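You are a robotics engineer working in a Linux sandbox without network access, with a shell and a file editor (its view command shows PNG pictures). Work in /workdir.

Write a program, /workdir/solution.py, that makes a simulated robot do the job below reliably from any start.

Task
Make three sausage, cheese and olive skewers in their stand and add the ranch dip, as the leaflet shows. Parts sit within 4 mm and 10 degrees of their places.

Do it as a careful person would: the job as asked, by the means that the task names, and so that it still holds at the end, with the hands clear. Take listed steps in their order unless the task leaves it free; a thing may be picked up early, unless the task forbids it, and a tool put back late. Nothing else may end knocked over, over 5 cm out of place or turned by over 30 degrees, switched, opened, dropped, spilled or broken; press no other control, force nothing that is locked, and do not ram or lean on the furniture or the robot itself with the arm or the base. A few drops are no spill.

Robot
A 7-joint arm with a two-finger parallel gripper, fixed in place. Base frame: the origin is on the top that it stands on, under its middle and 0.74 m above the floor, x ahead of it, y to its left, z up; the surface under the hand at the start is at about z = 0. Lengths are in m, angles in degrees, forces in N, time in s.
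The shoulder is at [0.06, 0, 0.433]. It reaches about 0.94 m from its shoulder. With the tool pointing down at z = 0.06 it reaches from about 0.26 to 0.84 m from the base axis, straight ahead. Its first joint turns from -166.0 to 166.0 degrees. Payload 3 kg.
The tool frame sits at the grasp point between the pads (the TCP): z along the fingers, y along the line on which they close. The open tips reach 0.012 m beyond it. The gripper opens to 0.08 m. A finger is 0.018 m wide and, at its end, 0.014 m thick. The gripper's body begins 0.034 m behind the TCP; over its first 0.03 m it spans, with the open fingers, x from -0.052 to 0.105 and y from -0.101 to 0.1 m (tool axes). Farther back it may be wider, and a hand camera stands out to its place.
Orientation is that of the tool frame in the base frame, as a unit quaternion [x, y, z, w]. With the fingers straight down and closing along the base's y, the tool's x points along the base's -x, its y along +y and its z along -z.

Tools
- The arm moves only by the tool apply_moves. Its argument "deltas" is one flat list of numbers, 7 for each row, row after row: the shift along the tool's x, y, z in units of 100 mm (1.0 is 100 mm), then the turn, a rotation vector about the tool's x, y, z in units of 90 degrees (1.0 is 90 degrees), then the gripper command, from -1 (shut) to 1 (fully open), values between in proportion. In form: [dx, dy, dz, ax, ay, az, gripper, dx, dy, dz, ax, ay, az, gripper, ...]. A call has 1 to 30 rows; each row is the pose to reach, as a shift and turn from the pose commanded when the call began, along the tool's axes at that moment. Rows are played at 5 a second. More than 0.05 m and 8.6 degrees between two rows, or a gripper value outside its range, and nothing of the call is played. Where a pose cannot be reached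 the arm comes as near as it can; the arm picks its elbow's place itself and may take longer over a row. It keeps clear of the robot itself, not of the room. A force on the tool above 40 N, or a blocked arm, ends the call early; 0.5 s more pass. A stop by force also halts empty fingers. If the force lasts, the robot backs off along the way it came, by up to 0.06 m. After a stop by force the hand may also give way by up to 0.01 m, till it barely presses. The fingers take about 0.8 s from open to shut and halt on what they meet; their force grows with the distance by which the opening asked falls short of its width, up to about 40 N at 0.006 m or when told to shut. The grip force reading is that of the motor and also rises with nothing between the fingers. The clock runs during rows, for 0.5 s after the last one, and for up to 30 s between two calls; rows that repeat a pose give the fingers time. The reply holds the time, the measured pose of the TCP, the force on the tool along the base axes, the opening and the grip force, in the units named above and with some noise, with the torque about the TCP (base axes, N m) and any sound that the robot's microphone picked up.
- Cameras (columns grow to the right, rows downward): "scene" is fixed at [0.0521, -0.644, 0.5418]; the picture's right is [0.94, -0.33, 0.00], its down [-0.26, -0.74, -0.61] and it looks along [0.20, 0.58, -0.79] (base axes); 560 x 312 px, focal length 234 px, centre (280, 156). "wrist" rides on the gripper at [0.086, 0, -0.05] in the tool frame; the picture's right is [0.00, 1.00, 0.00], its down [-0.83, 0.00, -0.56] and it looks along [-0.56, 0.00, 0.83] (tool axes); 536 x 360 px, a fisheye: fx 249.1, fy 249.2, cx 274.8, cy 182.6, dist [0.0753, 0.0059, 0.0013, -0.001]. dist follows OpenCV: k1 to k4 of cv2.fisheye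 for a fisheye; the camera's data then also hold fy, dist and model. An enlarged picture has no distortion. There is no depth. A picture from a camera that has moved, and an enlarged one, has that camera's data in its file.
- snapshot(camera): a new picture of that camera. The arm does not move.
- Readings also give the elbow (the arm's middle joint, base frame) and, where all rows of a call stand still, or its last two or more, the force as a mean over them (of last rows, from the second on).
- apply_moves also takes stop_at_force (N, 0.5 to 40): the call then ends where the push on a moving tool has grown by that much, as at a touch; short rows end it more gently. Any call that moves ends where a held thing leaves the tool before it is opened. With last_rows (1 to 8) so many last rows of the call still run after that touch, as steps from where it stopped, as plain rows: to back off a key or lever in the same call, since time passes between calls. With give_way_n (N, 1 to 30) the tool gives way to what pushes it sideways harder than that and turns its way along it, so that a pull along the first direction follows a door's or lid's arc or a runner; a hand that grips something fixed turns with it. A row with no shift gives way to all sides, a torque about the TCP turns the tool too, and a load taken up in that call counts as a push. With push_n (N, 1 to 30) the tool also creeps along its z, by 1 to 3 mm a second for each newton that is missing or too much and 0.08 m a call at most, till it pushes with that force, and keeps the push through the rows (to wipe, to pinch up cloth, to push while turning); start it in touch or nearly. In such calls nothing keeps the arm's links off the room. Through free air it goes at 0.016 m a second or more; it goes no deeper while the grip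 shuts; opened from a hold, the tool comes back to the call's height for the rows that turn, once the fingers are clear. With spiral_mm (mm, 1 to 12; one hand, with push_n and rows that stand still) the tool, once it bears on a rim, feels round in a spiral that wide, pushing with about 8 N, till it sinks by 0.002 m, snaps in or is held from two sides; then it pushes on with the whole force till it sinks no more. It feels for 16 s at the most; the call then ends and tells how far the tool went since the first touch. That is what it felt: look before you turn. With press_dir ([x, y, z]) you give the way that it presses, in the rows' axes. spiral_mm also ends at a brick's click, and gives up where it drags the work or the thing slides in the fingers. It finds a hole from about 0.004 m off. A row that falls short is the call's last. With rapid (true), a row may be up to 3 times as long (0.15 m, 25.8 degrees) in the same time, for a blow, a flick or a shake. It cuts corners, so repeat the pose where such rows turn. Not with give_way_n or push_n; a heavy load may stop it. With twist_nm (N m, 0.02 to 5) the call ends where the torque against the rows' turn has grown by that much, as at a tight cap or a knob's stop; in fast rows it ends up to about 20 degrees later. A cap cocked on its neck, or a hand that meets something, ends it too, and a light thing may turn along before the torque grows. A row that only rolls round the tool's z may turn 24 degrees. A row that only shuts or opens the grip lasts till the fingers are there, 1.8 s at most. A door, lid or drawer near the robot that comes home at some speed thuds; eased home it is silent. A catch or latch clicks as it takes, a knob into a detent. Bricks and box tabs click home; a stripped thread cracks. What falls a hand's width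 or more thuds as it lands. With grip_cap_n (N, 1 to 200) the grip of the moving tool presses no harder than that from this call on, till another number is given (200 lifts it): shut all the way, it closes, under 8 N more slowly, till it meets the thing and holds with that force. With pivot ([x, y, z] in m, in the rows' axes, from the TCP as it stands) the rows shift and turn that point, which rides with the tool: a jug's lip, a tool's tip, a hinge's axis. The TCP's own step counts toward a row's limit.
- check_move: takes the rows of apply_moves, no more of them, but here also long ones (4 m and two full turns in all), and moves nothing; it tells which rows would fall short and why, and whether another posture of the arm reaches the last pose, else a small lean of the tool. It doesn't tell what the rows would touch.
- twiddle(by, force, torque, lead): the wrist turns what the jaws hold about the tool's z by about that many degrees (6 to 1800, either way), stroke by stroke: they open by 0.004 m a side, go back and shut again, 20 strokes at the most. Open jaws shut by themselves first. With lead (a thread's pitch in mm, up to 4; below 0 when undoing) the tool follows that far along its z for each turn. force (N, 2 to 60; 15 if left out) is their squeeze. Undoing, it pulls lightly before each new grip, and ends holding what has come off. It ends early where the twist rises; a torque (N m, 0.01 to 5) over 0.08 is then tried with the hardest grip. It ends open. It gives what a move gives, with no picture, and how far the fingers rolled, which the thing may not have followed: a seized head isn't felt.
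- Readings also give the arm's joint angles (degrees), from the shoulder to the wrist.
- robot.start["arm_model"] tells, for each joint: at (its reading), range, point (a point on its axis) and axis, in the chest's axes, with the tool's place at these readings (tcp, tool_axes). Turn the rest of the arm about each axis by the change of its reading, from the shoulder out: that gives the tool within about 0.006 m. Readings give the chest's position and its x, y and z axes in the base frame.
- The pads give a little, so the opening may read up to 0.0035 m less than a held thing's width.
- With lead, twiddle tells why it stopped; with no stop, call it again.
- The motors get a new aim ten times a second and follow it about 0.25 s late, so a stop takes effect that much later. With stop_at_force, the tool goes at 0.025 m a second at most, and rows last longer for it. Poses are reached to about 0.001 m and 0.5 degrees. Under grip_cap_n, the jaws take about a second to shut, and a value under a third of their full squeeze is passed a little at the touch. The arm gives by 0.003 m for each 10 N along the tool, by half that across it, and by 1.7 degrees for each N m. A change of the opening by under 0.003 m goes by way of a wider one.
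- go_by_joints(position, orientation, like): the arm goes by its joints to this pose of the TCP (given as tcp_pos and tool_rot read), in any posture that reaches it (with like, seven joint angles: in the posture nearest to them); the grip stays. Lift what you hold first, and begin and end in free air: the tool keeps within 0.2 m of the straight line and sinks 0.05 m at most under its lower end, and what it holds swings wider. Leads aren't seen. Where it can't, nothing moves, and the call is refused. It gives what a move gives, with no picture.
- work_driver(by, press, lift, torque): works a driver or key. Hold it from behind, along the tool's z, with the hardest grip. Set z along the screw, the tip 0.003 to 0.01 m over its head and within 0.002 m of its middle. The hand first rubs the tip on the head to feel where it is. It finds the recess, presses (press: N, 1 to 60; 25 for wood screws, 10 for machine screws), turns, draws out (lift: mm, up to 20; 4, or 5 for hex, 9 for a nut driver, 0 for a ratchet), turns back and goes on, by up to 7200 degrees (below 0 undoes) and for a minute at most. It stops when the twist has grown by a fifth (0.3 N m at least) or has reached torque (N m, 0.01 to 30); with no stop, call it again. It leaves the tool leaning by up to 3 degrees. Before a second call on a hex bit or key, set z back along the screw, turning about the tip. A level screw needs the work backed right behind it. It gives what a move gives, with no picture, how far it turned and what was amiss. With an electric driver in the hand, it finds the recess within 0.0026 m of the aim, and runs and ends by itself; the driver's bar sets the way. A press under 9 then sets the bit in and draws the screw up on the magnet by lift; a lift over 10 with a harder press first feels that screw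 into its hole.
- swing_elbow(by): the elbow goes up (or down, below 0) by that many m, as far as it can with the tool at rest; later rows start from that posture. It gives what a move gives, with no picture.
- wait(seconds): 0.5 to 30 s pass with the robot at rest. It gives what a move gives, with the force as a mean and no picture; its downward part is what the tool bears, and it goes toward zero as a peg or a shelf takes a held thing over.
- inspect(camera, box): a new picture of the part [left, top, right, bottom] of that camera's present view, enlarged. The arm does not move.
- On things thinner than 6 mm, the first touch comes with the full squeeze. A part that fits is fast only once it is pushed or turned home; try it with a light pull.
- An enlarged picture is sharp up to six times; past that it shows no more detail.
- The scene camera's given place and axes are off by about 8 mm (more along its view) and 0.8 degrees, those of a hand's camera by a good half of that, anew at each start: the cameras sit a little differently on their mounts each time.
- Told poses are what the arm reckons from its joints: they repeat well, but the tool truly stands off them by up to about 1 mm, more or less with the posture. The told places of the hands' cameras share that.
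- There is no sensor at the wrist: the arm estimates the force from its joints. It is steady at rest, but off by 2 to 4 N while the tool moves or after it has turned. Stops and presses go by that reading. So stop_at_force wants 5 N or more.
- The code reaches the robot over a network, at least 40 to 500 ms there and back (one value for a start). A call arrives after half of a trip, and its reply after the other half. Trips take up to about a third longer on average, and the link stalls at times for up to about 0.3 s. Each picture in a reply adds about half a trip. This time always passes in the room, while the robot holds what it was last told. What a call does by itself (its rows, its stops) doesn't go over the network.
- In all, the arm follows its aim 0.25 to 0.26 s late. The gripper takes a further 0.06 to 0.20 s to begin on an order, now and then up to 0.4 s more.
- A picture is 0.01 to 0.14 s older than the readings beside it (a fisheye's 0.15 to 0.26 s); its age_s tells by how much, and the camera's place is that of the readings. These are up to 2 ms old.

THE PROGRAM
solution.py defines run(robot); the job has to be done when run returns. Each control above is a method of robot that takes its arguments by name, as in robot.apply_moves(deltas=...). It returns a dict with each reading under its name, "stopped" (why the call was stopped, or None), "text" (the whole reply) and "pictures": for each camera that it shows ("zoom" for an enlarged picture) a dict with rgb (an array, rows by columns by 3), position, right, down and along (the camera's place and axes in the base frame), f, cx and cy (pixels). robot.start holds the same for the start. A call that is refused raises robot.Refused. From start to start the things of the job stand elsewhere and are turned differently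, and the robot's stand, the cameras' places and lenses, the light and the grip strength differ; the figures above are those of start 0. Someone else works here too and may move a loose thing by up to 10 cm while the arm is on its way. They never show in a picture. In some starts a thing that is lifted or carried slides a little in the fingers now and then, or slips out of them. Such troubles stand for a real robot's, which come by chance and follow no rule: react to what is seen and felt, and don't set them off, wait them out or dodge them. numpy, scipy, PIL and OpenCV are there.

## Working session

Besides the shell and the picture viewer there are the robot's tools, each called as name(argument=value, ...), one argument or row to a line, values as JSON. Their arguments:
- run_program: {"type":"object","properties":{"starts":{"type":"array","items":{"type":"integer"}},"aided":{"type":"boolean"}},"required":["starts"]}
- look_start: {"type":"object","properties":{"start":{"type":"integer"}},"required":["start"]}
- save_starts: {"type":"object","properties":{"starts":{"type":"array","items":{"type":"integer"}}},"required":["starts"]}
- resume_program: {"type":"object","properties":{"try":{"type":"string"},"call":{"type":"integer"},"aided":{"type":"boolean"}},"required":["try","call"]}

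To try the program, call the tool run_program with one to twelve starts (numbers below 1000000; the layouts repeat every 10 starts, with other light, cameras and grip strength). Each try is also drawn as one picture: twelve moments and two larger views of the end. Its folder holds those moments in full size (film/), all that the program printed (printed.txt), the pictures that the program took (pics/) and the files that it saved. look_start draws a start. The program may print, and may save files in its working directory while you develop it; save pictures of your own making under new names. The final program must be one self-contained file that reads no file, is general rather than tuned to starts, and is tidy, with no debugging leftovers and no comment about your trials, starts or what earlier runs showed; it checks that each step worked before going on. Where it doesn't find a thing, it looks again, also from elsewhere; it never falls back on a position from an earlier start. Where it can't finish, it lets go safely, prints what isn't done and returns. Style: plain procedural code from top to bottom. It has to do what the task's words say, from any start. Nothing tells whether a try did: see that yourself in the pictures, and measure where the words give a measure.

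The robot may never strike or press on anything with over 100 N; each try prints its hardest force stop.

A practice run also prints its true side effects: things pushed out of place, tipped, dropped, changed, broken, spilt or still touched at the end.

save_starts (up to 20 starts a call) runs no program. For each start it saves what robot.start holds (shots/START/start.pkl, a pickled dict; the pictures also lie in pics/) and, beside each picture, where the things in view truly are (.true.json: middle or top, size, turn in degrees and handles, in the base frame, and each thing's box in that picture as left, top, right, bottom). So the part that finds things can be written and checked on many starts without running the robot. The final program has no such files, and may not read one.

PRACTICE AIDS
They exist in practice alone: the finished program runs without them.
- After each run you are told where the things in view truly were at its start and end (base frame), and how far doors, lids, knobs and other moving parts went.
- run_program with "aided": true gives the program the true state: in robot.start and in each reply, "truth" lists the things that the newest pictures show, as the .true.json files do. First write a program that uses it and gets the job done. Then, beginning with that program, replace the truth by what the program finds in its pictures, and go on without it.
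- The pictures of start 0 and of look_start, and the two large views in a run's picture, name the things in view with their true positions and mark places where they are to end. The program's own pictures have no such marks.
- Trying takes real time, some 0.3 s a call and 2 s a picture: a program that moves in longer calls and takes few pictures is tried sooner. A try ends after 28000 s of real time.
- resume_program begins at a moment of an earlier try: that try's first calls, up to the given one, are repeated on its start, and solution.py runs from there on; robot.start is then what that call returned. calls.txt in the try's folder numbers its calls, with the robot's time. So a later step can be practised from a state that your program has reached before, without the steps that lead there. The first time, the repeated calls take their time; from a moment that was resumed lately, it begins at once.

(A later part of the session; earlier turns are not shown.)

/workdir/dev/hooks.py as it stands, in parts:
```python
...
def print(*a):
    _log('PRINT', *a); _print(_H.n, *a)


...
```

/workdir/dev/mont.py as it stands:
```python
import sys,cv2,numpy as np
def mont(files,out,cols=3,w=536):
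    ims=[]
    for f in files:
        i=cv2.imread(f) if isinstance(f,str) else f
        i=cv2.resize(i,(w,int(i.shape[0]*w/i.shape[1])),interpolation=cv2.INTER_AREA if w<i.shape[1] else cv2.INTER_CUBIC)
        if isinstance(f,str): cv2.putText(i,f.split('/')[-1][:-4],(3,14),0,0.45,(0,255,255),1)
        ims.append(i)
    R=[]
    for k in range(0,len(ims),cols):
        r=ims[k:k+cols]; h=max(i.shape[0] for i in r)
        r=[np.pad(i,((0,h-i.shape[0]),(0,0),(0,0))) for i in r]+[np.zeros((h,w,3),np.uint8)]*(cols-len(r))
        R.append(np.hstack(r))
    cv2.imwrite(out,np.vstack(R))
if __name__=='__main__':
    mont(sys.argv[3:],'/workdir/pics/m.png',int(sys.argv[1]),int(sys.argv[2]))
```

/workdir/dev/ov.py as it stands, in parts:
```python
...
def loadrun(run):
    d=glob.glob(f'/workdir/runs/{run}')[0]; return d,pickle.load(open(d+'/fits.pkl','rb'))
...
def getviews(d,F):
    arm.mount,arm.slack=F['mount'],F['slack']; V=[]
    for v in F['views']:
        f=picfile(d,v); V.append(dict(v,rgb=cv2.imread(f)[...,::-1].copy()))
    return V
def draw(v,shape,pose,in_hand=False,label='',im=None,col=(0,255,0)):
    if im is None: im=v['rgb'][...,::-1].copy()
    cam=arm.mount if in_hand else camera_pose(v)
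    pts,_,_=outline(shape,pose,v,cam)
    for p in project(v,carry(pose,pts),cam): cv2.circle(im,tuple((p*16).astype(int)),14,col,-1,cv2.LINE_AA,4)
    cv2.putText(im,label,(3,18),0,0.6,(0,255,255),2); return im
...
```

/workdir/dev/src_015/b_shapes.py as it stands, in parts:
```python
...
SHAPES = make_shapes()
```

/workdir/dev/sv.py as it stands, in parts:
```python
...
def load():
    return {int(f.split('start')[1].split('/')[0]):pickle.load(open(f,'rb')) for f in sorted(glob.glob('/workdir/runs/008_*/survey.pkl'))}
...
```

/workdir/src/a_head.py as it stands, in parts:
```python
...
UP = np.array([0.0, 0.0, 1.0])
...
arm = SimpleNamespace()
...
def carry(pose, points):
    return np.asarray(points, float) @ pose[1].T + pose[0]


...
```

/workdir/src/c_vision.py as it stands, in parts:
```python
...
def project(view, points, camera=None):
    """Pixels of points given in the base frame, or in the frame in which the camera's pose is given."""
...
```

```bash
cd /workdir && cat dev/hooks.py dev/x_inject.py dev/x_picks.py dev/build.py dev/lg.sh dev/ed.py dev/scene.py dev/ov.py; ls runs
```

```text
# ======== development hooks (not part of the final program)
import time as _time, pickle as _pickle, os as _os, traceback as _tb
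_H = SimpleNamespace(n=0, truth={}, fits=[], t0=_time.process_time(), clock=0, last=None, joints=None, pic=0)
_NAMES = {'tip': 'steel pick', 'sausage': 'sausage slice', 'cheese': 'cheese cube', 'olive': 'green olive', 'pot': 'ranch pot', 'stand': 'skewer stand', 'rest': 'pick rest', 'pick': 'steel pick', 'ends': 'steel pick'}


def _log(*a):
    with open('log.txt', 'a') as f: _print(f'[{_H.n} {_H.clock:.0f}s]', *a, file=f)


import builtins as _b
_print = _b.print


def print(*a):
    _log('PRINT', *a); _print(_H.n, *a)


class _Robot:
    def __init__(self, robot):
        self.r = robot; self.Refused = robot.Refused; self.start = robot.start if 'arm_model' in robot.start else _pickle.load(open('/workdir/shots/0/start.pkl', 'rb'))

    def __getattr__(self, name):
        def call(**kw):
            _H.n += 1
            try:
                r = getattr(self.r, name)(**kw)
            except Exception as e:
                _log('REFUSED', name, str(e)[:200]); raise
            _H.clock = r.get('clock', _H.clock)
            if 'joint angles' in r: _H.joints = r['joint angles']
            for p in (r.get('pictures') or {}).values():
                p['call'] = _H.n; p['pic'] = _H.pic; _H.pic += 1; p['truth'] = r.get('truth')
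            if name == 'go_by_joints': _log('  BY JOINTS', np.round(kw['like']), r['joint angles'], np.round(kw['position'], 3))
            if r.get('stopped'): _log('  stop:', r['stopped'][:70], r.get('tcp_pos'), 'F', r.get('force'), 'gap', r.get('finger_gap'))
            if name == 'check_move' and 'fall short' in r['text']: _log('  check:', r['text'][:160].replace('\n', ' '), _H.joints)
            for l in r.get('text', '').split('\n'):
                if l.lower().startswith(('sound', 'heard')): _log('  ', l)
            return r
        return call


_fit0 = fit


def fit(shape, pose, views, shift, tilt=(0, 0, 0), pivot=(0, 0, 0), in_hand=False, rounds=12):
    out = _fit0(shape, pose, views, shift, tilt, pivot, in_hand, rounds)
    kind = [k for k, v in SHAPES.items() if v is shape]
    kind = kind[0] if kind else '?'
    caller = _tb.extract_stack()[-2].name
    if caller not in ('spot_block',) and not (np.size(shift) == 1 and shift == 0):
        _H.fits.append(dict(kind=kind, pose=pose, out=out, shift=shift, tilt=tilt, pivot=pivot, in_hand=in_hand, rounds=rounds, mount=arm.mount, slack=arm.slack, caller=caller,
                            views=[{k: v[k] for k in v if k not in ('rgb', 'edges', 'free', 'tones')} for v in views]))
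        w = chain(views[-1]['tool'], out[0]) if in_hand else out[0]
        e = ''
        T = [t for t in views[-1].get('truth') or [] if t['name'] == _NAMES.get(kind)]
        if T:
            t = min(T, key=lambda t: np.linalg.norm(w[0] - t['centre']))
            e = f"err {np.round((w[0] - t['centre']) * 1000, 1)} true yaw {t['yaw']} tilt {t['tilt']}"
        if not (caller == 'measure_fallen' and np.size(shift) == 1 and shift == 0) and not (caller == 'measure_held' and rounds == 14) and caller not in ('<listcomp>', '<genexpr>', 'calibrate') and not (caller == 'measure_piece' and np.size(shift) == 3) and not (caller == 'fit_pick' and rounds == 16):
            _log(f"fit#{len(_H.fits) - 1} {caller} {kind}{' hand' if in_hand else ''} s={out[1]:.2f} at {np.round(out[0][0], 4)} d={np.linalg.norm(out[0][0] - pose[0]) * 1000:.1f} yaw {heading(w[1][:, 0]):.0f} tilt {angle_between(w[1][:, 2], UP):.1f}", e)
    return out


def _wrap(name, after=None):
    f = globals()[name]

    def g(*a, **k):
        out = f(*a, **k)
        if after: after(out, *a)
        return out
    globals()[name] = g


_P = lambda pose: np.round(to_polar(pose), 3).tolist()
_wrap('calibrate', lambda out: _log('calibrated', out, np.round((arm.mount[0] - arm.told_mount[0]) * 1000, 1), np.round(turn_vector(arm.told_mount, arm.mount), 2)))
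_wrap('grasps', lambda out, t: _log('GRASPS', t.kind, np.round(t.pose[0], 3), len(out), np.round(out[:2], 3).tolist()))
_wrap('fallen_grasps', lambda out, t: _log('FALLEN GRASPS', np.round(t.pose[0], 3), 'axis', np.round(t.pose[1][:, 2], 2), len(out), np.round(out[:2], 3).tolist()))
_wrap('spot_fallen', lambda out, *a: _log('SPOT FALLEN', np.round(out[0][0], 3), round(out[1], 2)))
_wrap('set_down', lambda out: _log('SET DOWN', _P(arm.pose)))
_wrap('measure_foot', lambda out, t: _log('FOOT', np.round(carry(arm.held, UP * -0.0525), 4)))
_wrap('carry_over', lambda out: _log('OVER', np.round(out, 4), _P(arm.pose), _H.joints))
_wrap('settle', lambda out, pose, point: _log('settle miss', np.round((carry(arm.pose, point) - carry(pose, point)) * 1000, 1)))
_wrap('take', lambda out, t: _log('TOOK', t.kind, _P(arm.pose), _H.joints, arm.gap))
_wrap('let_go', lambda out, o: _log('LET GO', out.kind, np.round(out.pose[0], 4), 'tcp z', round(arm.pose[0][2], 4)))
_wrap('prepare', lambda out: _log('things', [(t.kind, *np.round(t.pose[0][:2], 3).tolist()) for t in world.things]))
_run0 = run


def run(robot):
    try:
        _run0(_Robot(robot))
    finally:
        _log('cpu', round(_time.process_time() - _H.t0), 'joints', _H.joints)
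        _pickle.dump(dict(fits=_H.fits, maps={k: v.astype(np.float16) for k, v in getattr(world, 'maps', {}).items()}, mount=arm.mount, told=arm.told_mount), open('fits.pkl', 'wb'))
# ---- dev: open the fingers in mid-carry
_DROP = SimpleNamespace(kinds=ORDER[:4], done=[], rng=None, chance=1.0, limit=99)
_glide0 = glide


def glide(path, step=0.04, **options):
    callers = [f.name for f in _tb.extract_stack()]
    if arm.load and arm.load.kind in _DROP.kinds and 'carry_over' in callers and 'travel' in callers and 'look_at' not in callers and len(_DROP.done) < _DROP.limit:
        key = (arm.load.kind, len(free_places(arm.load.kind)))
        if _DROP.rng is None: _DROP.rng = np.random.default_rng(int(abs(arm.mount[0][0]) * 1e7))
        if key not in _DROP.done or getattr(_DROP, 'always', False):
            _DROP.done.append(key)
            if _DROP.rng.random() < _DROP.chance:
                cut = max(1, int(_DROP.rng.uniform(0.1, 0.85) * len(path)))
                _glide0(path[:cut], step)
                thing, arm.load = arm.load, None
                arm.opening = min(arm.gap + 0.015, 0.08)
                _glide0(path[cut:cut + 2] or path[-1:], step)
                _log('INJECTED DROP', thing.kind, np.round(arm.pose[0], 3))
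                arm.load, arm.opening = thing, 0
                play([arm.aim] * 6)
    return _glide0(path, step, **options)
ORDER = ('pick',); _DROP.kinds = ('pick',)
import sys,glob
s=''.join(open(f).read().rstrip('\n')+'\n\n\n' for f in sorted(glob.glob('/workdir/src/*.py'))).rstrip('\n')+'\n'
if 'final' not in sys.argv:
    s+=open('/workdir/dev/hooks.py').read()
    for x in sys.argv[1:]: s+='\n\n'+open(f'/workdir/dev/{x}.py').read()
open('/workdir/solution.py','w').write(s); compile(s,'solution.py','exec'); print(len(s.split('\n')),'lines')
#!/bin/bash
# lg.sh RUN from to [width] [exclude regex]
awk -v a=$2 -v b=$3 '{n=substr($1,2)+0; if ((n>=a&&n<=b)) print}' /workdir/runs/$1/log.txt | grep -Ev "${5:-^$}" | sed 's/the force on the tool changed by as much as was aske*d*/force/; s/stopped in //; s/measure_/m_/; s/  */ /g; s/^\[\([0-9]*\) [0-9]*s\]/\1/; s/true yaw [-0-9.]* //; s/ yaw -*[0-9]* tilt/ t/' | cut -c1-${4:-150}
def sub(p,*pairs):
    p='/workdir/'+p; s=open(p).read()
    for a,b in pairs:
        assert s.count(a)==1,(p,a,s.count(a))
        s=s.replace(a,b)
    open(p,'w').write(s)
def block(p,start,end,new):
    p='/workdir/'+p; s=open(p).read(); i=s.index(start); j=s.index(end,i) if end else len(s)
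    open(p,'w').write(s[:i]+new+s[j:])
import sys,re
sys.path.insert(0,'/workdir/dev')
from ov import *
read_model(pickle.load(open('/workdir/shots/0/start.pkl','rb')))
RUNS={0:'016_start0',1:'015_start21',2:'016_start2',3:'015_start23',4:'015_start24',5:'015_start25',6:'015_start26',7:'015_start27',8:'015_start28',9:'015_start29'}
def scene(run):
    d,P=loadrun(run); world.maps={k:v.astype(float) for k,v in P['maps'].items()}; world.things=[]; arm.load=None; arm.mount=P['mount']; arm.slack=0.0012
    L=[l for l in open(d+'/log.txt') if ' things ' in l][0]; T=eval(L[L.index('things')+7:])
    world.stand=new_thing('stand',[f for f in P['fits'] if f['kind']=='stand'][11]['out'][0])
    world.stand.pose=upright(np.r_[world.stand.pose[0][:2],0.015],heading(world.stand.pose[1][:,0]))
    world.rest=new_thing('rest',[f for f in P['fits'] if f['kind']=='rest'][0]['out'][0])
    for k,x,y in T:
        if k=='pick': new_thing(k,upright((x,y,0.0575)),world.rest)
        elif k not in('stand','rest'): new_thing(k,upright((x,y,SIZE[k][2]/2+floor_height(np.array([x,y,0])))))
    return d,P
"""overlay: python3 dev/ov.py RUN cols width fit# ...  (-> pics/m.png)"""
import sys,pickle,glob,cv2,numpy as np
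sys.path.insert(0,'/workdir/dev')
from mont import mont
exec(''.join(open(f).read()+'\n' for f in sorted(glob.glob('/workdir/src/*.py'))))
world.random=np.random.default_rng(0)
def loadrun(run):
    d=glob.glob(f'/workdir/runs/{run}')[0]; return d,pickle.load(open(d+'/fits.pkl','rb'))
import json,functools
@functools.cache
def index(d): return [(f[:-4]+'png',json.load(open(f))) for f in sorted(glob.glob(d+'/pics/*.json')) if not f.endswith('true.json') and 'scene' not in f and '/000_' not in f]
def picfile(d,v):
    c=[(k,f) for k,(f,j) in enumerate(index(d)) if np.allclose(j['position'],v['position'],atol=1e-5) and abs(j['f']-v['f'])<1e-3 and abs(j['cx']-v['cx'])+abs(j['cy']-v['cy'])<1e-3]
    return min(c,key=lambda t:abs(t[0]-v.get('pic',0)))[1]
def getviews(d,F):
    arm.mount,arm.slack=F['mount'],F['slack']; V=[]
    for v in F['views']:
        f=picfile(d,v); V.append(dict(v,rgb=cv2.imread(f)[...,::-1].copy()))
    return V
def draw(v,shape,pose,in_hand=False,label='',im=None,col=(0,255,0)):
    if im is None: im=v['rgb'][...,::-1].copy()
    cam=arm.mount if in_hand else camera_pose(v)
    pts,_,_=outline(shape,pose,v,cam)
    for p in project(v,carry(pose,pts),cam): cv2.circle(im,tuple((p*16).astype(int)),14,col,-1,cv2.LINE_AA,4)
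    cv2.putText(im,label,(3,18),0,0.6,(0,255,255),2); return im
if __name__=='__main__':
    d,P=loadrun(sys.argv[1]); out=[]
    for k in sys.argv[4:]:
        F=P['fits'][int(k)]
        for v in getviews(d,F): out.append(draw(v,SHAPES[F['kind']],F['out'][0],F['in_hand'],f"#{k} c{v['call']} {F['out'][1]:.2f}"))
    mont(out,'/workdir/pics/m.png',int(sys.argv[2]),int(sys.argv[3]))
002_start1
003_start0
004_start8
005_start8
006_start8
007_start8
008_start0
008_start1
008_start12
008_start13
008_start15
008_start17
008_start18
008_start4
008_start6
008_start9
009_start2
010_start2
011_start2
012_start20
012_start21
012_start22
012_start23
012_start24
013_start0
014_start0
015_start21
015_start23
015_start24
015_start25
015_start26
015_start27
015_start28
015_start29
016_start0
016_start2
016_start3
016_start4
016_start6
016_start9
017_start0
017_start4
017_start9
```

```bash
cd /workdir && dev/lg.sh 017_start4 300 560 140 'settle|m_block|m_opening|check:' | head -120
```

```text
306 LET GO pick [ 0.2746 -0.4327 0.027 ] tcp z 0.0492
307 SET DOWN [-61.868, 0.494, 0.118, 54.268, -20.445, -0.144]
308 BY JOINTS [-94. 33. 31. 139. 38. 2. -98.] [-94.6, 33.2, 32.2, 139.1, 38.1, 1.5, -98.9] [ 0.293 -0.435 0.118]
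320 SPOT FALLEN [ 0.265 -0.431 0.022] 0.9
320 fit#143 m_fallen pick s=0.62 at [ 0.2681 -0.432 0.0222] d=3.7 t 62.4 err [ 0.1 -1. -0.8] tilt 116
327 fit#144 m_fallen pick s=0.55 at [ 0.2683 -0.4319 0.0221] d=0.2 t 62.6 err [ 0.3 -0.9 -0.9] tilt 116
327 fit#145 m_fallen ends s=0.44 at [ 0.2682 -0.432 0.0222] d=0.2 t 62.8 err [ 0.2 -1. -0.8] tilt 116
327 fit#146 m_fallen ends s=0.37 at [ 0.2675 -0.4321 0.0223] d=1.1 t 116.7 err [-0.5 -1.1 -0.7] tilt 116
327 fit#147 m_fallen pick s=0.43 at [ 0.2682 -0.4318 0.0221] d=0.2 t 62.8 err [ 0.2 -0.8 -0.9] tilt 116
327 FALLEN GRASPS [ 0.268 -0.432 0.022] axis [ 0.88 -0.12 0.46] 40 [[-7.874, 25.0, 0.002], [-7.874, 35.0, 0.002]]
330 fit#148 m_again pick s=0.41 at [ 0.2682 -0.4321 0.0224] d=0.4 t 62.7 err [ 0.2 -1.1 -0.6] tilt 116
330 fit#149 m_again pick s=0.46 at [ 0.2682 -0.4323 0.0224] d=0.2 t 62.7 err [ 0.2 -1.3 -0.6] tilt 116
331 stop: row 15: force [0.2989, -0.4366, 0.0455] F [1.0, -1.4, 1.1] gap 0.0133
335 fit#156 m_held ends hand s=0.32 at [ 0.0168 -0.0009 0.0362] d=0.1 t 58.7 err [ 2.1 -0.8 -3.9] tilt 116
335 TOOK pick [-61.301, 0.497, 0.09, 53.516, 25.13, 0.145] [-35.1, 39.3, -20.5, 121.8, -7.6, 39.0, -38.9] 0.0025
338 INJECTED DROP pick [ 0.312 -0.407 0.147]
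339 PRINT Trouble: the pick left the fingers.
351 SPOT FALLEN [ 0.381 -0.386 0.028] 0.76
351 fit#157 m_fallen pick s=0.47 at [ 0.3806 -0.3859 0.027 ] d=0.9 t 114.1 err [-14.4 0.1 5. ] tilt 114
358 fit#158 m_fallen pick s=0.42 at [ 0.3808 -0.3864 0.0274] d=0.7 t 114.6 err [-14.2 -0.4 5.4] tilt 114
358 fit#159 m_fallen ends s=0.29 at [ 0.3952 -0.3877 0.0213] d=0.5 t 114.2 err [ 0.2 -1.7 -0.7] tilt 114
358 fit#160 m_fallen ends s=0.38 at [ 0.3948 -0.388 0.0208] d=0.5 t 65.1 err [-0.2 -2. -1.2] tilt 114
358 fit#161 m_fallen pick s=0.44 at [ 0.3949 -0.3879 0.0209] d=0.2 t 65.0 err [-0.1 -1.9 -1.1] tilt 114
358 FALLEN GRASPS [ 0.395 -0.388 0.021] axis [-0.9 0.08 0.42] 40 [[354.949, 0.0, -0.045], [354.949, 12.0, -0.045]]
361 fit#162 m_again pick s=0.38 at [ 0.3949 -0.3879 0.0209] d=0.1 t 65.0 err [-0.1 -1.9 -1.1] tilt 114
361 fit#163 m_again pick s=0.30 at [ 0.3948 -0.3881 0.0209] d=0.1 t 65.0 err [-0.2 -2.1 -1.1] tilt 114
366 PRINT Trouble: the pick could not be made out in the fingers.
373 LET GO pick [ 0.1367 -0.3319 0.0227] tcp z 0.0188
374 SET DOWN [-78.956, 0.338, 0.088, -101.388, -1.719, 0.005]
375 BY JOINTS [-74. 25. -5. 161. -6. -5. 107.] [-72.8, 24.7, -4.4, 160.9, 1.0, -5.0, 102.5] [ 0.124 -0.332 0.088]
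387 SPOT FALLEN [ 0.132 -0.332 0.019] 0.93
387 fit#170 m_fallen pick s=0.61 at [ 0.1293 -0.3319 0.0186] d=2.4 t 111.9 err [ 1.3 -0.9 -1.4] tilt 111
395 fit#171 m_fallen pick s=0.54 at [ 0.1284 -0.3319 0.0182] d=0.9 t 112.4 err [ 0.4 -0.9 -1.8] tilt 111
395 fit#172 m_fallen ends s=0.38 at [ 0.1283 -0.3318 0.0184] d=0.2 t 112.4 err [ 0.3 -0.8 -1.6] tilt 111
395 fit#173 m_fallen ends s=0.48 at [ 0.1283 -0.3321 0.0184] d=0.4 t 67.7 err [ 0.3 -1.1 -1.6] tilt 111
395 fit#174 m_fallen pick s=0.45 at [ 0.1284 -0.332 0.0183] d=0.2 t 67.7 err [ 0.4 -1. -1.7] tilt 111
395 FALLEN GRASPS [ 0.128 -0.332 0.018] axis [ 0.92 -0. 0.38] 40 [[-0.046, 35.0, 0.002], [-0.046, 25.0, 0.002]]
398 fit#175 m_again pick s=0.41 at [ 0.1283 -0.332 0.0183] d=0.1 t 67.6 err [ 0.3 -1. -1.7] tilt 111
398 fit#176 m_again pick s=0.43 at [ 0.1281 -0.3329 0.0183] d=0.9 t 67.6 err [ 0.1 -1.9 -1.7] tilt 111
399 stop: row 15: force [0.1612, -0.3335, 0.0405] F [-1.1, 0.1, 1.2] gap 0.0133
403 fit#183 m_held ends hand s=0.32 at [ 0.0137 -0.001 0.0392] d=0.0 t 63.6 err [ 1.1 -1. -3.2] tilt 111
403 TOOK pick [-73.126, 0.348, 0.085, 73.235, 35.166, 0.035] [0.3, 47.0, -46.3, 148.8, 21.4, 24.6, -65.1] 0.0023
406 fit#184 m_block stand s=0.59 at [ 0.3379 -0.3357 0.015 ] d=0.9 t 0.0 err [-0.1 -1.7 0. ] tilt 0
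406 OVER [0.025 0. ] [-53.636, 0.451, 0.149, 90.927, -28.564, -0.107] [-52.9, 21.6, -5.9, 138.1, 56.1, 37.9, -146.2]
407 fit#185 m_opening socket s=0.73 at [ 0.3348 -0.3603 0.03 ] d=0.3 t 0.0 
409 fit#192 m_held ends hand s=0.31 at [ 0.0135 -0.0011 0.0394] d=0.0 t 0.7 err [ 2.6 0.4 -1. ] tilt 174
412 stop: row 7: force [0.3288, -0.364, 0.123] F [-0.7, -0.5, 1.0] gap 0.0023
415 fit#193 m_foot ends s=0.29 at [ 0.337 -0.3581 0.1068] d=2.9 t 2.6 err [ 6. 3.9 -0.2] tilt 174
415 fit#194 m_foot ends s=0.29 at [ 0.337 -0.3581 0.1068] d=0.0 t 2.6 err [ 6. 3.9 -0.2] tilt 174
415 FOOT [ 0.0376 -0.0009 0.0854]
418 stop: row 5: force [0.3257, -0.3668, 0.1229] F [0.5, -0.3, 0.6] gap 0.0023
421 fit#195 m_foot ends s=0.25 at [ 0.3312 -0.3645 0.1075] d=5.9 t 3.4 err [ 2.2 -1.5 0.5] tilt 177
421 fit#196 m_foot ends s=0.25 at [ 0.3312 -0.3645 0.1075] d=0.0 t 3.4 err [ 2.2 -1.5 0.5] tilt 177
421 FOOT [ 0.0404 -0.0009 0.084 ]
424 stop: row 6: force [0.3292, -0.3612, 0.1228] F [-2.2, 0.7, 1.3] gap 0.0023
427 fit#197 m_foot ends s=0.28 at [ 0.3376 -0.3573 0.1072] d=5.0 t 5.3 err [4.6 2.7 0.2] tilt 174
427 fit#198 m_foot ends s=0.28 at [ 0.3376 -0.3573 0.1072] d=0.0 t 5.3 err [4.6 2.7 0.2] tilt 174
427 FOOT [ 0.0402 -0.0012 0.0838]
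430 stop: row 5: force [0.3254, -0.3664, 0.1228] F [-0.7, -1.4, 1.2] gap 0.0023
433 fit#199 m_foot ends s=0.19 at [ 0.3347 -0.3584 0.1072] d=1.4 t 1.0 err [3.7 3.6 0.2] tilt 179
433 fit#200 m_foot ends s=0.19 at [ 0.3347 -0.3585 0.1072] d=0.1 t 1.0 err [3.7 3.5 0.2] tilt 179
433 FOOT [ 0.0406 -0.0012 0.0843]
436 stop: row 7: force [0.3239, -0.3668, 0.123] F [0.4, -0.2, -0.2] gap 0.0023
439 fit#201 m_foot ends s=0.19 at [ 0.3335 -0.358 0.1077] d=1.5 t 1.5 err [ 4.5 4. -0.3] tilt 179
439 fit#202 m_foot ends s=0.19 at [ 0.3335 -0.358 0.1077] d=0.0 t 1.5 err [ 4.5 4. -0.3] tilt 179
439 FOOT [ 0.0407 -0.0012 0.0846]
443 stop: row 6: force [0.3251, -0.368, 0.1228] F [-0.3, -2.4, -1.9] gap 0.0023
446 fit#203 m_foot ends s=0.20 at [ 0.3356 -0.3591 0.1069] d=1.8 t 1.4 err [ 4.6 4.9 -0.1] tilt 179
446 fit#204 m_foot ends s=0.20 at [ 0.3356 -0.3591 0.1069] d=0.0 t 1.5 err [ 4.6 4.9 -0.1] tilt 179
446 FOOT [ 0.04 -0.0011 0.0847]
449 stop: row 6: force [0.3235, -0.3718, 0.1224] F [-1.3, 0.7, 0.1] gap 0.0023
452 fit#205 m_foot ends s=0.20 at [ 0.3331 -0.3621 0.1077] d=0.4 t 0.2 err [5.1 3.9 0.7] tilt 178
452 fit#206 m_foot ends s=0.20 at [ 0.3331 -0.362 0.1077] d=0.0 t 0.2 err [5.1 4. 0.7] tilt 178
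452 FOOT [ 0.0404 -0.0011 0.0841]
455 stop: row 6: force [0.3269, -0.3693, 0.1225] F [0.8, 0.7, -0.1] gap 0.0023
458 fit#207 m_foot ends s=0.22 at [ 0.3358 -0.3592 0.1077] d=0.1 t 0.4 err [ 4.8 3.8 -0.3] tilt 178
458 fit#208 m_foot ends s=0.22 at [ 0.3358 -0.3592 0.1077] d=0.0 t 0.4 err [ 4.8 3.8 -0.3] tilt 178
458 FOOT [ 0.04 -0.001 0.0845]
458 PRINT Trouble: the pick did not go into the socket.
459 BY JOINTS [ -76. 24. 14. 136. 47. 39. -142.] [-76.0, 24.0, 13.8, 136.2, 47.0, 38.8, -141.7] [ 0.327 -0.369 0.148]
462 fit#209 m_block stand s=0.56 at [ 0.3373 -0.3356 0.015 ] d=0.9 t 0.0 err [-0.7 -1.6 0. ] tilt 0
462 OVER [0.025 0. ] [-54.372, 0.452, 0.148, 76.584, -33.667, 1.368] [-77.4, 22.3, 16.5, 140.1, 61.9, 31.5, -141.3]
463 fit#210 m_opening socket s=0.74 at [ 0.3343 -0.3604 0.03 ] d=0.3 t 0.0 
465 PRINT Trouble: the pick could not be made out in the fingers.
468 fit#217 m_block stand s=0.56 at [ 0.3374 -0.3356 0.015 ] d=0.1 t 0.0 err [-0.6 -1.6 0. ] tilt 0
468 OVER [0.025 0. ] [-54.365, 0.452, 0.148, 76.577, -33.667, 1.368] [-77.4, 22.3, 16.5, 140.1, 61.9, 31.5, -141.3]
469 fit#218 m_opening socket s=0.74 at [ 0.3343 -0.3604 0.03 ] d=0.1 t 0.0 
471 PRINT Trouble: the pick could not be made out in the fingers.
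474 fit#225 m_block stand s=0.59 at [ 0.3377 -0.3356 0.015 ] d=0.1 t 0.0 err [-0.3 -1.6 0. ] tilt 0
474 OVER [0.025 0. ] [-54.479, 0.451, 0.148, 76.691, -33.667, 1.368] [-77.4, 22.2, 16.4, 140.1, 61.8, 31.6, -141.4]
475 fit#226 m_opening socket s=0.75 at [ 0.3347 -0.3603 0.03 ] d=0.3 t 0.0 
477 fit#233 m_held ends hand s=0.27 at [ 0.01 -0. 0.0359] d=0.3 t 1.9 err [2.8 1.3 4.1] tilt 179
480 stop: row 4: force [0.3229, -0.3666, 0.1223] F [0.0, -0.6, 0.1] gap 0.0023
483 fit#234 m_foot ends s=0.23 at [ 0.3395 -0.3588 0.107 ] d=5.2 t 0.9 err [8.5 3.2 0. ] tilt 178
483 fit#235 m_foot ends s=0.23 at [ 0.3395 -0.3588 0.107 ] d=0.1 t 0.9 err [8.5 3.2 0. ] tilt 178
483 FOOT [ 0.0396 -0.0012 0.0852]
486 stop: row 6: force [0.3175, -0.3673, 0.1223] F [-1.5, 0.1, 0.9] gap 0.0023
489 fit#236 m_foot ends s=0.21 at [ 0.3351 -0.3598 0.107 ] d=0.4 t 0.8 err [8.1 3.2 0. ] tilt 178
489 fit#237 m_foot ends s=0.21 at [ 0.3351 -0.3598 0.107 ] d=0.0 t 0.8 err [8.1 3.2 0. ] tilt 178
489 FOOT [ 0.0394 -0.0011 0.0855]
492 stop: row 6: force [0.3176, -0.3676, 0.1221] F [0.8, -1.8, -0.1] gap 0.0025
495 fit#238 m_foot ends s=0.21 at [ 0.3336 -0.3604 0.1079] d=0.1 t 0.5 err [ 8.6 3.6 -0.1] tilt 178
495 fit#239 m_foot ends s=0.21 at [ 0.3336 -0.3604 0.1079] d=0.0 t 0.5 err [ 8.6 3.6 -0.1] tilt 178
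495 FOOT [ 0.0394 -0.0012 0.085 ]
499 stop: row 5: force [0.3192, -0.3663, 0.1221] F [0.1, 0.3, 0.0] gap 0.0025
502 fit#240 m_foot ends s=0.22 at [ 0.336 -0.3592 0.1075] d=0.8 t 0.3 err [9. 3.8 0.5] tilt 178
502 fit#241 m_foot ends s=0.22 at [ 0.336 -0.3592 0.1075] d=0.0 t 0.4 err [9. 3.8 0.5] tilt 178
502 FOOT [ 0.0394 -0.0007 0.0852]
508 stop: row 6: force [0.3163, -0.3665, 0.1222] F [0.4, 1.1, 0.6] gap 0.0025
511 fit#242 m_foot ends s=0.20 at [ 0.3334 -0.3593 0.1073] d=0.5 t 0.6 err [8.4 3.7 0.3] tilt 178
511 fit#243 m_foot ends s=0.20 at [ 0.3335 -0.3593 0.1073] d=0.0 t 0.6 err [8.5 3.7 0.3] tilt 178
511 FOOT [ 0.0395 -0.0009 0.0854]
514 stop: row 6: force [0.3189, -0.3692, 0.1222] F [-0.6, 1.8, -1.0] gap 0.0025
517 fit#244 m_foot ends s=0.22 at [ 0.334 -0.3628 0.1077] d=2.0 t 1.1 err [7. 2.2 0.7] tilt 178
517 fit#245 m_foot ends s=0.22 at [ 0.334 -0.3628 0.1077] d=0.0 t 1.2 err [7. 2.2 0.7] tilt 178
517 FOOT [ 0.0403 -0.001 0.0847]
520 stop: row 6: force [0.319, -0.3669, 0.1225] F [1.0, 0.1, -1.2] gap 0.0025
523 fit#246 m_foot ends s=0.21 at [ 0.3323 -0.3611 0.1074] d=0.4 t 0.9 err [ 6.3 1.9 -0.6] tilt 179
523 fit#247 m_foot ends s=0.21 at [ 0.3323 -0.3611 0.1074] d=0.1 t 1.0 err [ 6.3 1.9 -0.6] tilt 179
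523 FOOT [ 0.0397 -0.0009 0.085 ]
```

```bash
cd /workdir && python3 dev/ov.py 017_start4 4 400 183 192 194 200 235 156
```

```text
(no output)
```

View /workdir/pics/m.png

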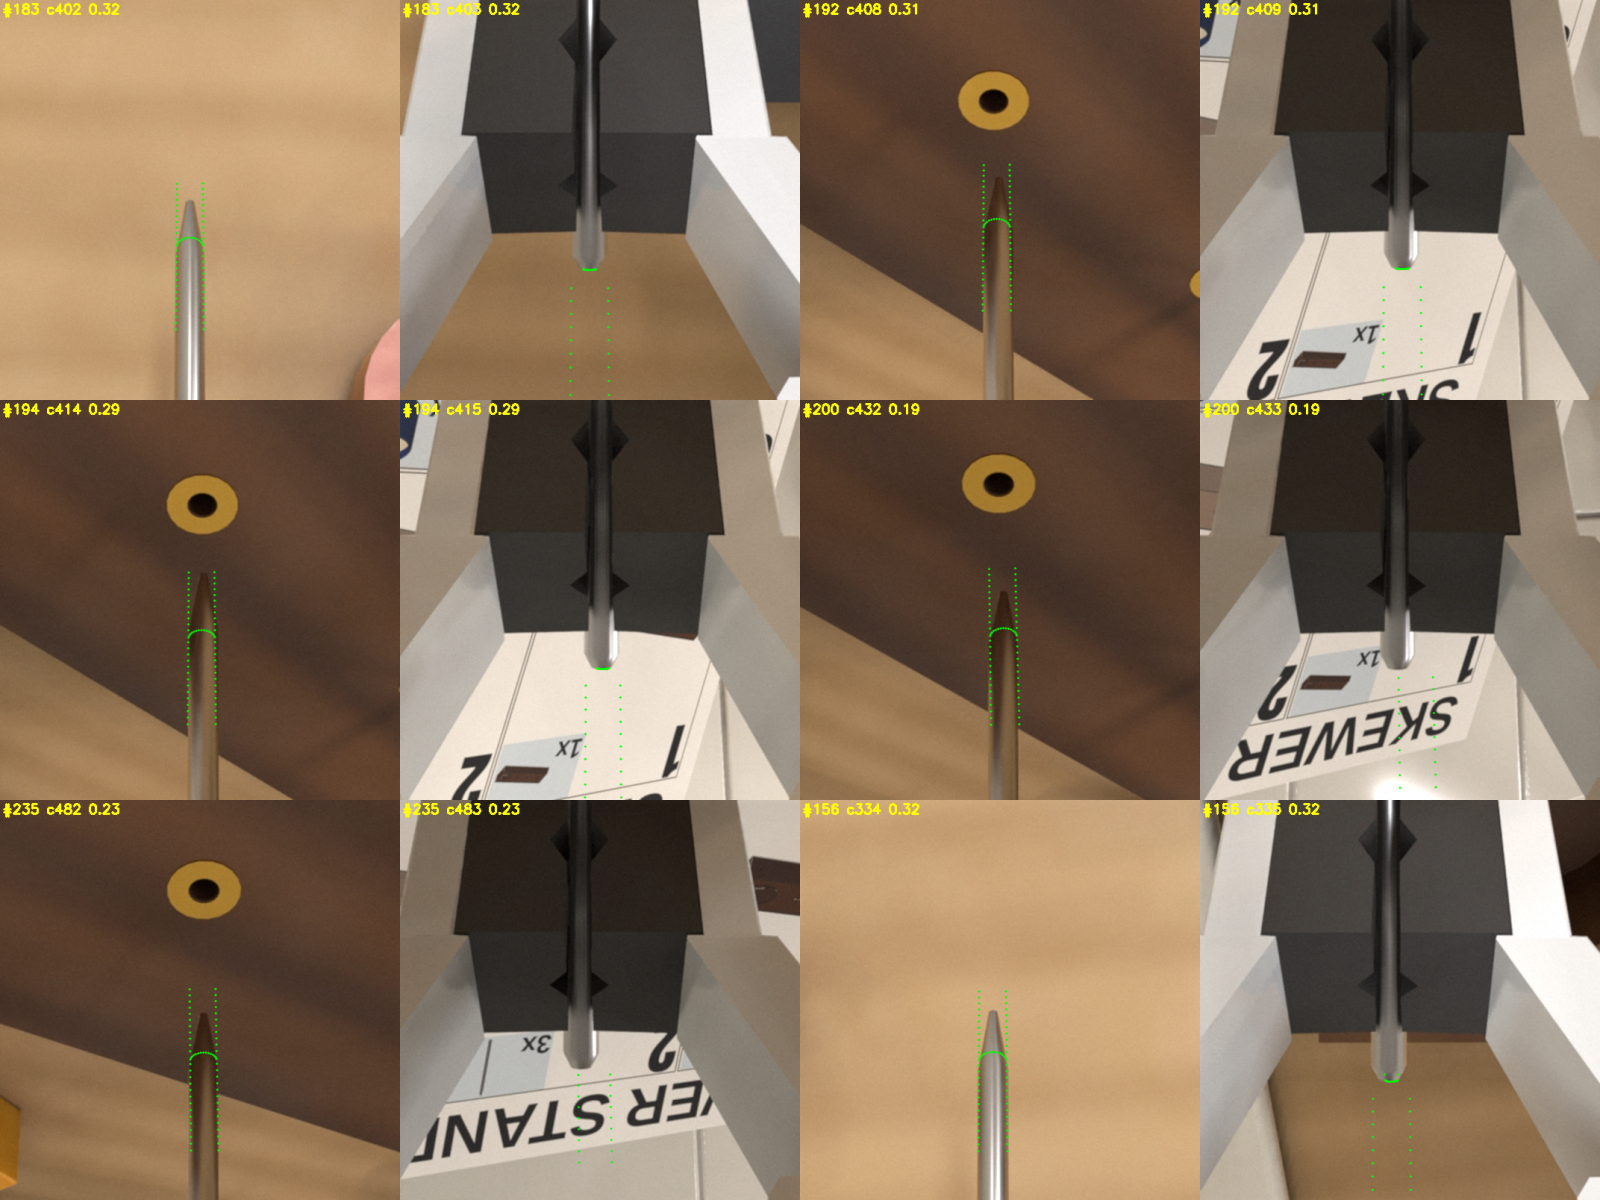

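```bash
cd /workdir && cat > dev/t13.py <<'E'
import sys; sys.path.insert(0,'/workdir/dev')
from ov import *
d,P=loadrun(sys.argv[1]); out=[]
for k in sys.argv[2:]:
    F=P['fits'][int(k)]
    for v in getviews(d,F):
        for z in (-0.05,0.05):
            im=draw(v,SHAPES[F['kind']],F['out'][0],F['in_hand'])
            raw=v['rgb'][...,::-1]
            c=project(v,carry(F['out'][0],UP*z))
            crop=lambda im: cv2.resize(cv2.getRectSubPix(np.ascontiguousarray(im),(110,110),tuple(map(float,c))),(220,220),interpolation=cv2.INTER_CUBIC)
            o=np.hstack([crop(raw),crop(im)]); cv2.putText(o,f"#{k} z{z} {F['out'][1]:.2f} f{v['f']:.0f}",(3,18),0,0.6,(0,255,255),2); out.append(o)
mont(out,'/workdir/pics/m.png',4,400)
E
python3 dev/t13.py 017_start4 145 146 159 160 172 173
```

```text
(no output)
```

View /workdir/pics/m.png

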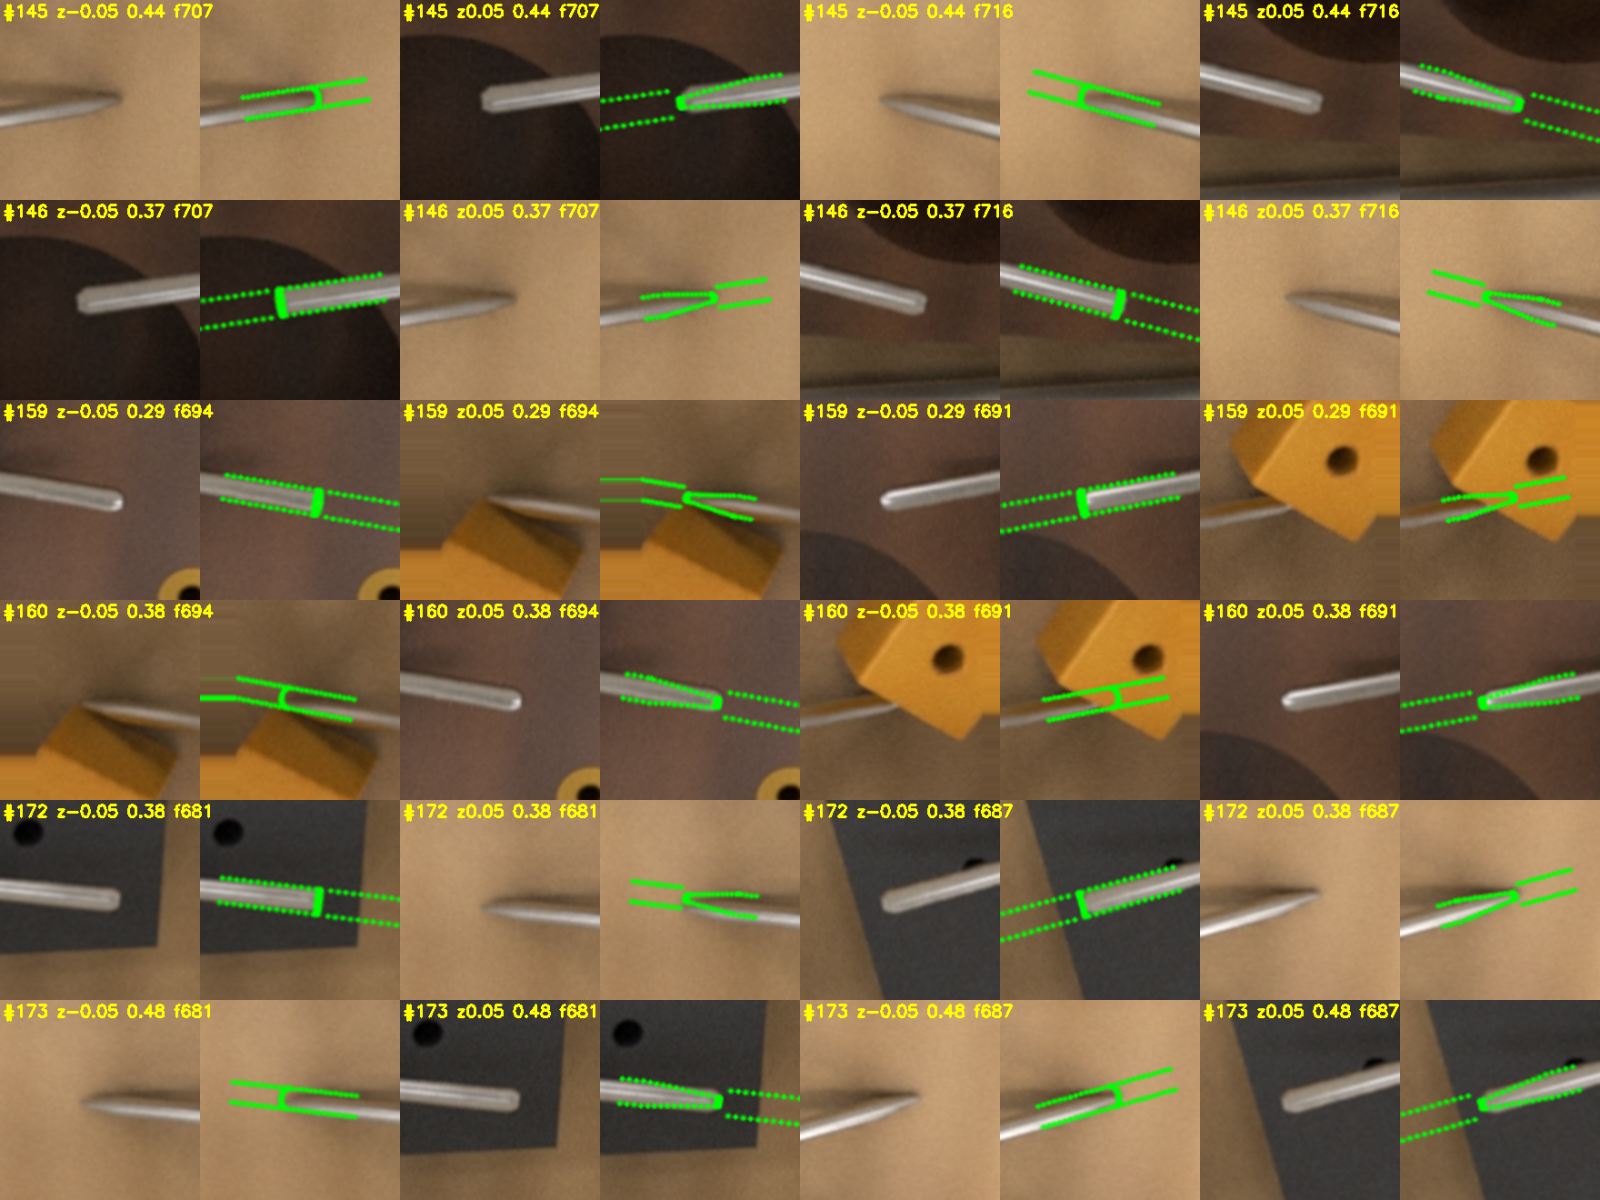

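```bash
cd /workdir && grep -h "measure_held ends" runs/017_start4/log.txt | head -8 | cut -c1-170; python3 - <<'E'
import sys; sys.path.insert(0,'/workdir/dev')
from ov import *
import json
print([t for t in json.load(open('/workdir/shots/0/pics/000_scene.true.json')) if 'pick' in str(t)][:2] if 0 else '')
d,P=loadrun('017_start4'); out=[]
ks=[k for k,F in enumerate(P['fits']) if F['caller']=='measure_held' and F['rounds']==12]
for k in ks[:2]+[192]:
    F=P['fits'][k]
    for v,z in zip(getviews(d,F),(-0.05,0.05)):
        im=draw(v,SHAPES[F['kind']],F['out'][0],True)
        raw=v['rgb'][...,::-1]
        c=project(v,carry(F['out'][0],UP*z),arm.mount)
        crop=lambda im: cv2.resize(cv2.getRectSubPix(np.ascontiguousarray(im),(130,260),tuple(map(float,c))),(260,520),interpolation=cv2.INTER_CUBIC)
        o=np.hstack([crop(raw),crop(im)]); cv2.putText(o,f"#{k} {raw.shape[:2]} f{v['f']:.0f}",(3,18),0,0.6,(0,255,255),2); out.append(o)
mont(out,'/workdir/pics/m.png',3,520)
print([t for t in v['truth'] if 'steel' in t['name']][:1])
E
```

```text
[48 130s] fit#24 measure_held ends hand s=0.41 at [-0.0001 -0.001   0.0342] d=0.1 yaw -90 tilt 0.6 err [ 0.7 -0.3 -0.6] true yaw -90.0 tilt 0
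[105 253s] fit#47 measure_held ends hand s=0.46 at [-0.0052 -0.001   0.0332] d=0.0 yaw -90 tilt 0.5 err [-0.2 -0.9 -0.3] true yaw -90.0 tilt 0
[111 260s] fit#56 measure_held ends hand s=0.46 at [-0.0053 -0.001   0.0333] d=0.1 yaw -7 tilt 0.1 err [-0.2 -1.6 -0.1] true yaw -7.0 tilt 0
[129 299s] fit#71 measure_held ends hand s=0.50 at [-0.0058 -0.001   0.0332] d=0.2 yaw -75 tilt 0.8 err [ 0.1 -0.8 -0.3] true yaw -90.0 tilt 1
[216 503s] fit#103 measure_held ends hand s=0.43 at [ 0.0205 -0.001   0.0331] d=0.0 yaw -7 tilt 63.7 err [ 0.6 -1.3 -0.4] true yaw -115.0 tilt 64
[222 510s] fit#112 measure_held ends hand s=0.29 at [ 0.0205 -0.0012  0.0329] d=0.0 yaw 22 tilt 0.1 err [ 0.3 -1.1 -0.1] true yaw -104.0 tilt 0
[335 782s] fit#156 measure_held ends hand s=0.32 at [ 0.0168 -0.0009  0.0362] d=0.1 yaw -8 tilt 58.7 err [ 2.1 -0.8 -3.9] true yaw 139.0 tilt 116
[403 944s] fit#183 measure_held ends hand s=0.32 at [ 0.0137 -0.001   0.0392] d=0.0 yaw 0 tilt 63.6 err [ 1.1 -1.  -3.2] true yaw -143.0 tilt 111

[{'name': 'steel pick', 'centre': [0.341, -0.303, 0.061], 'size': [0.004, 0.003, 0.105], 'yaw': -104.0, 'tilt': 3, 'foot_top_z': [0.008, 0.113]}]
```

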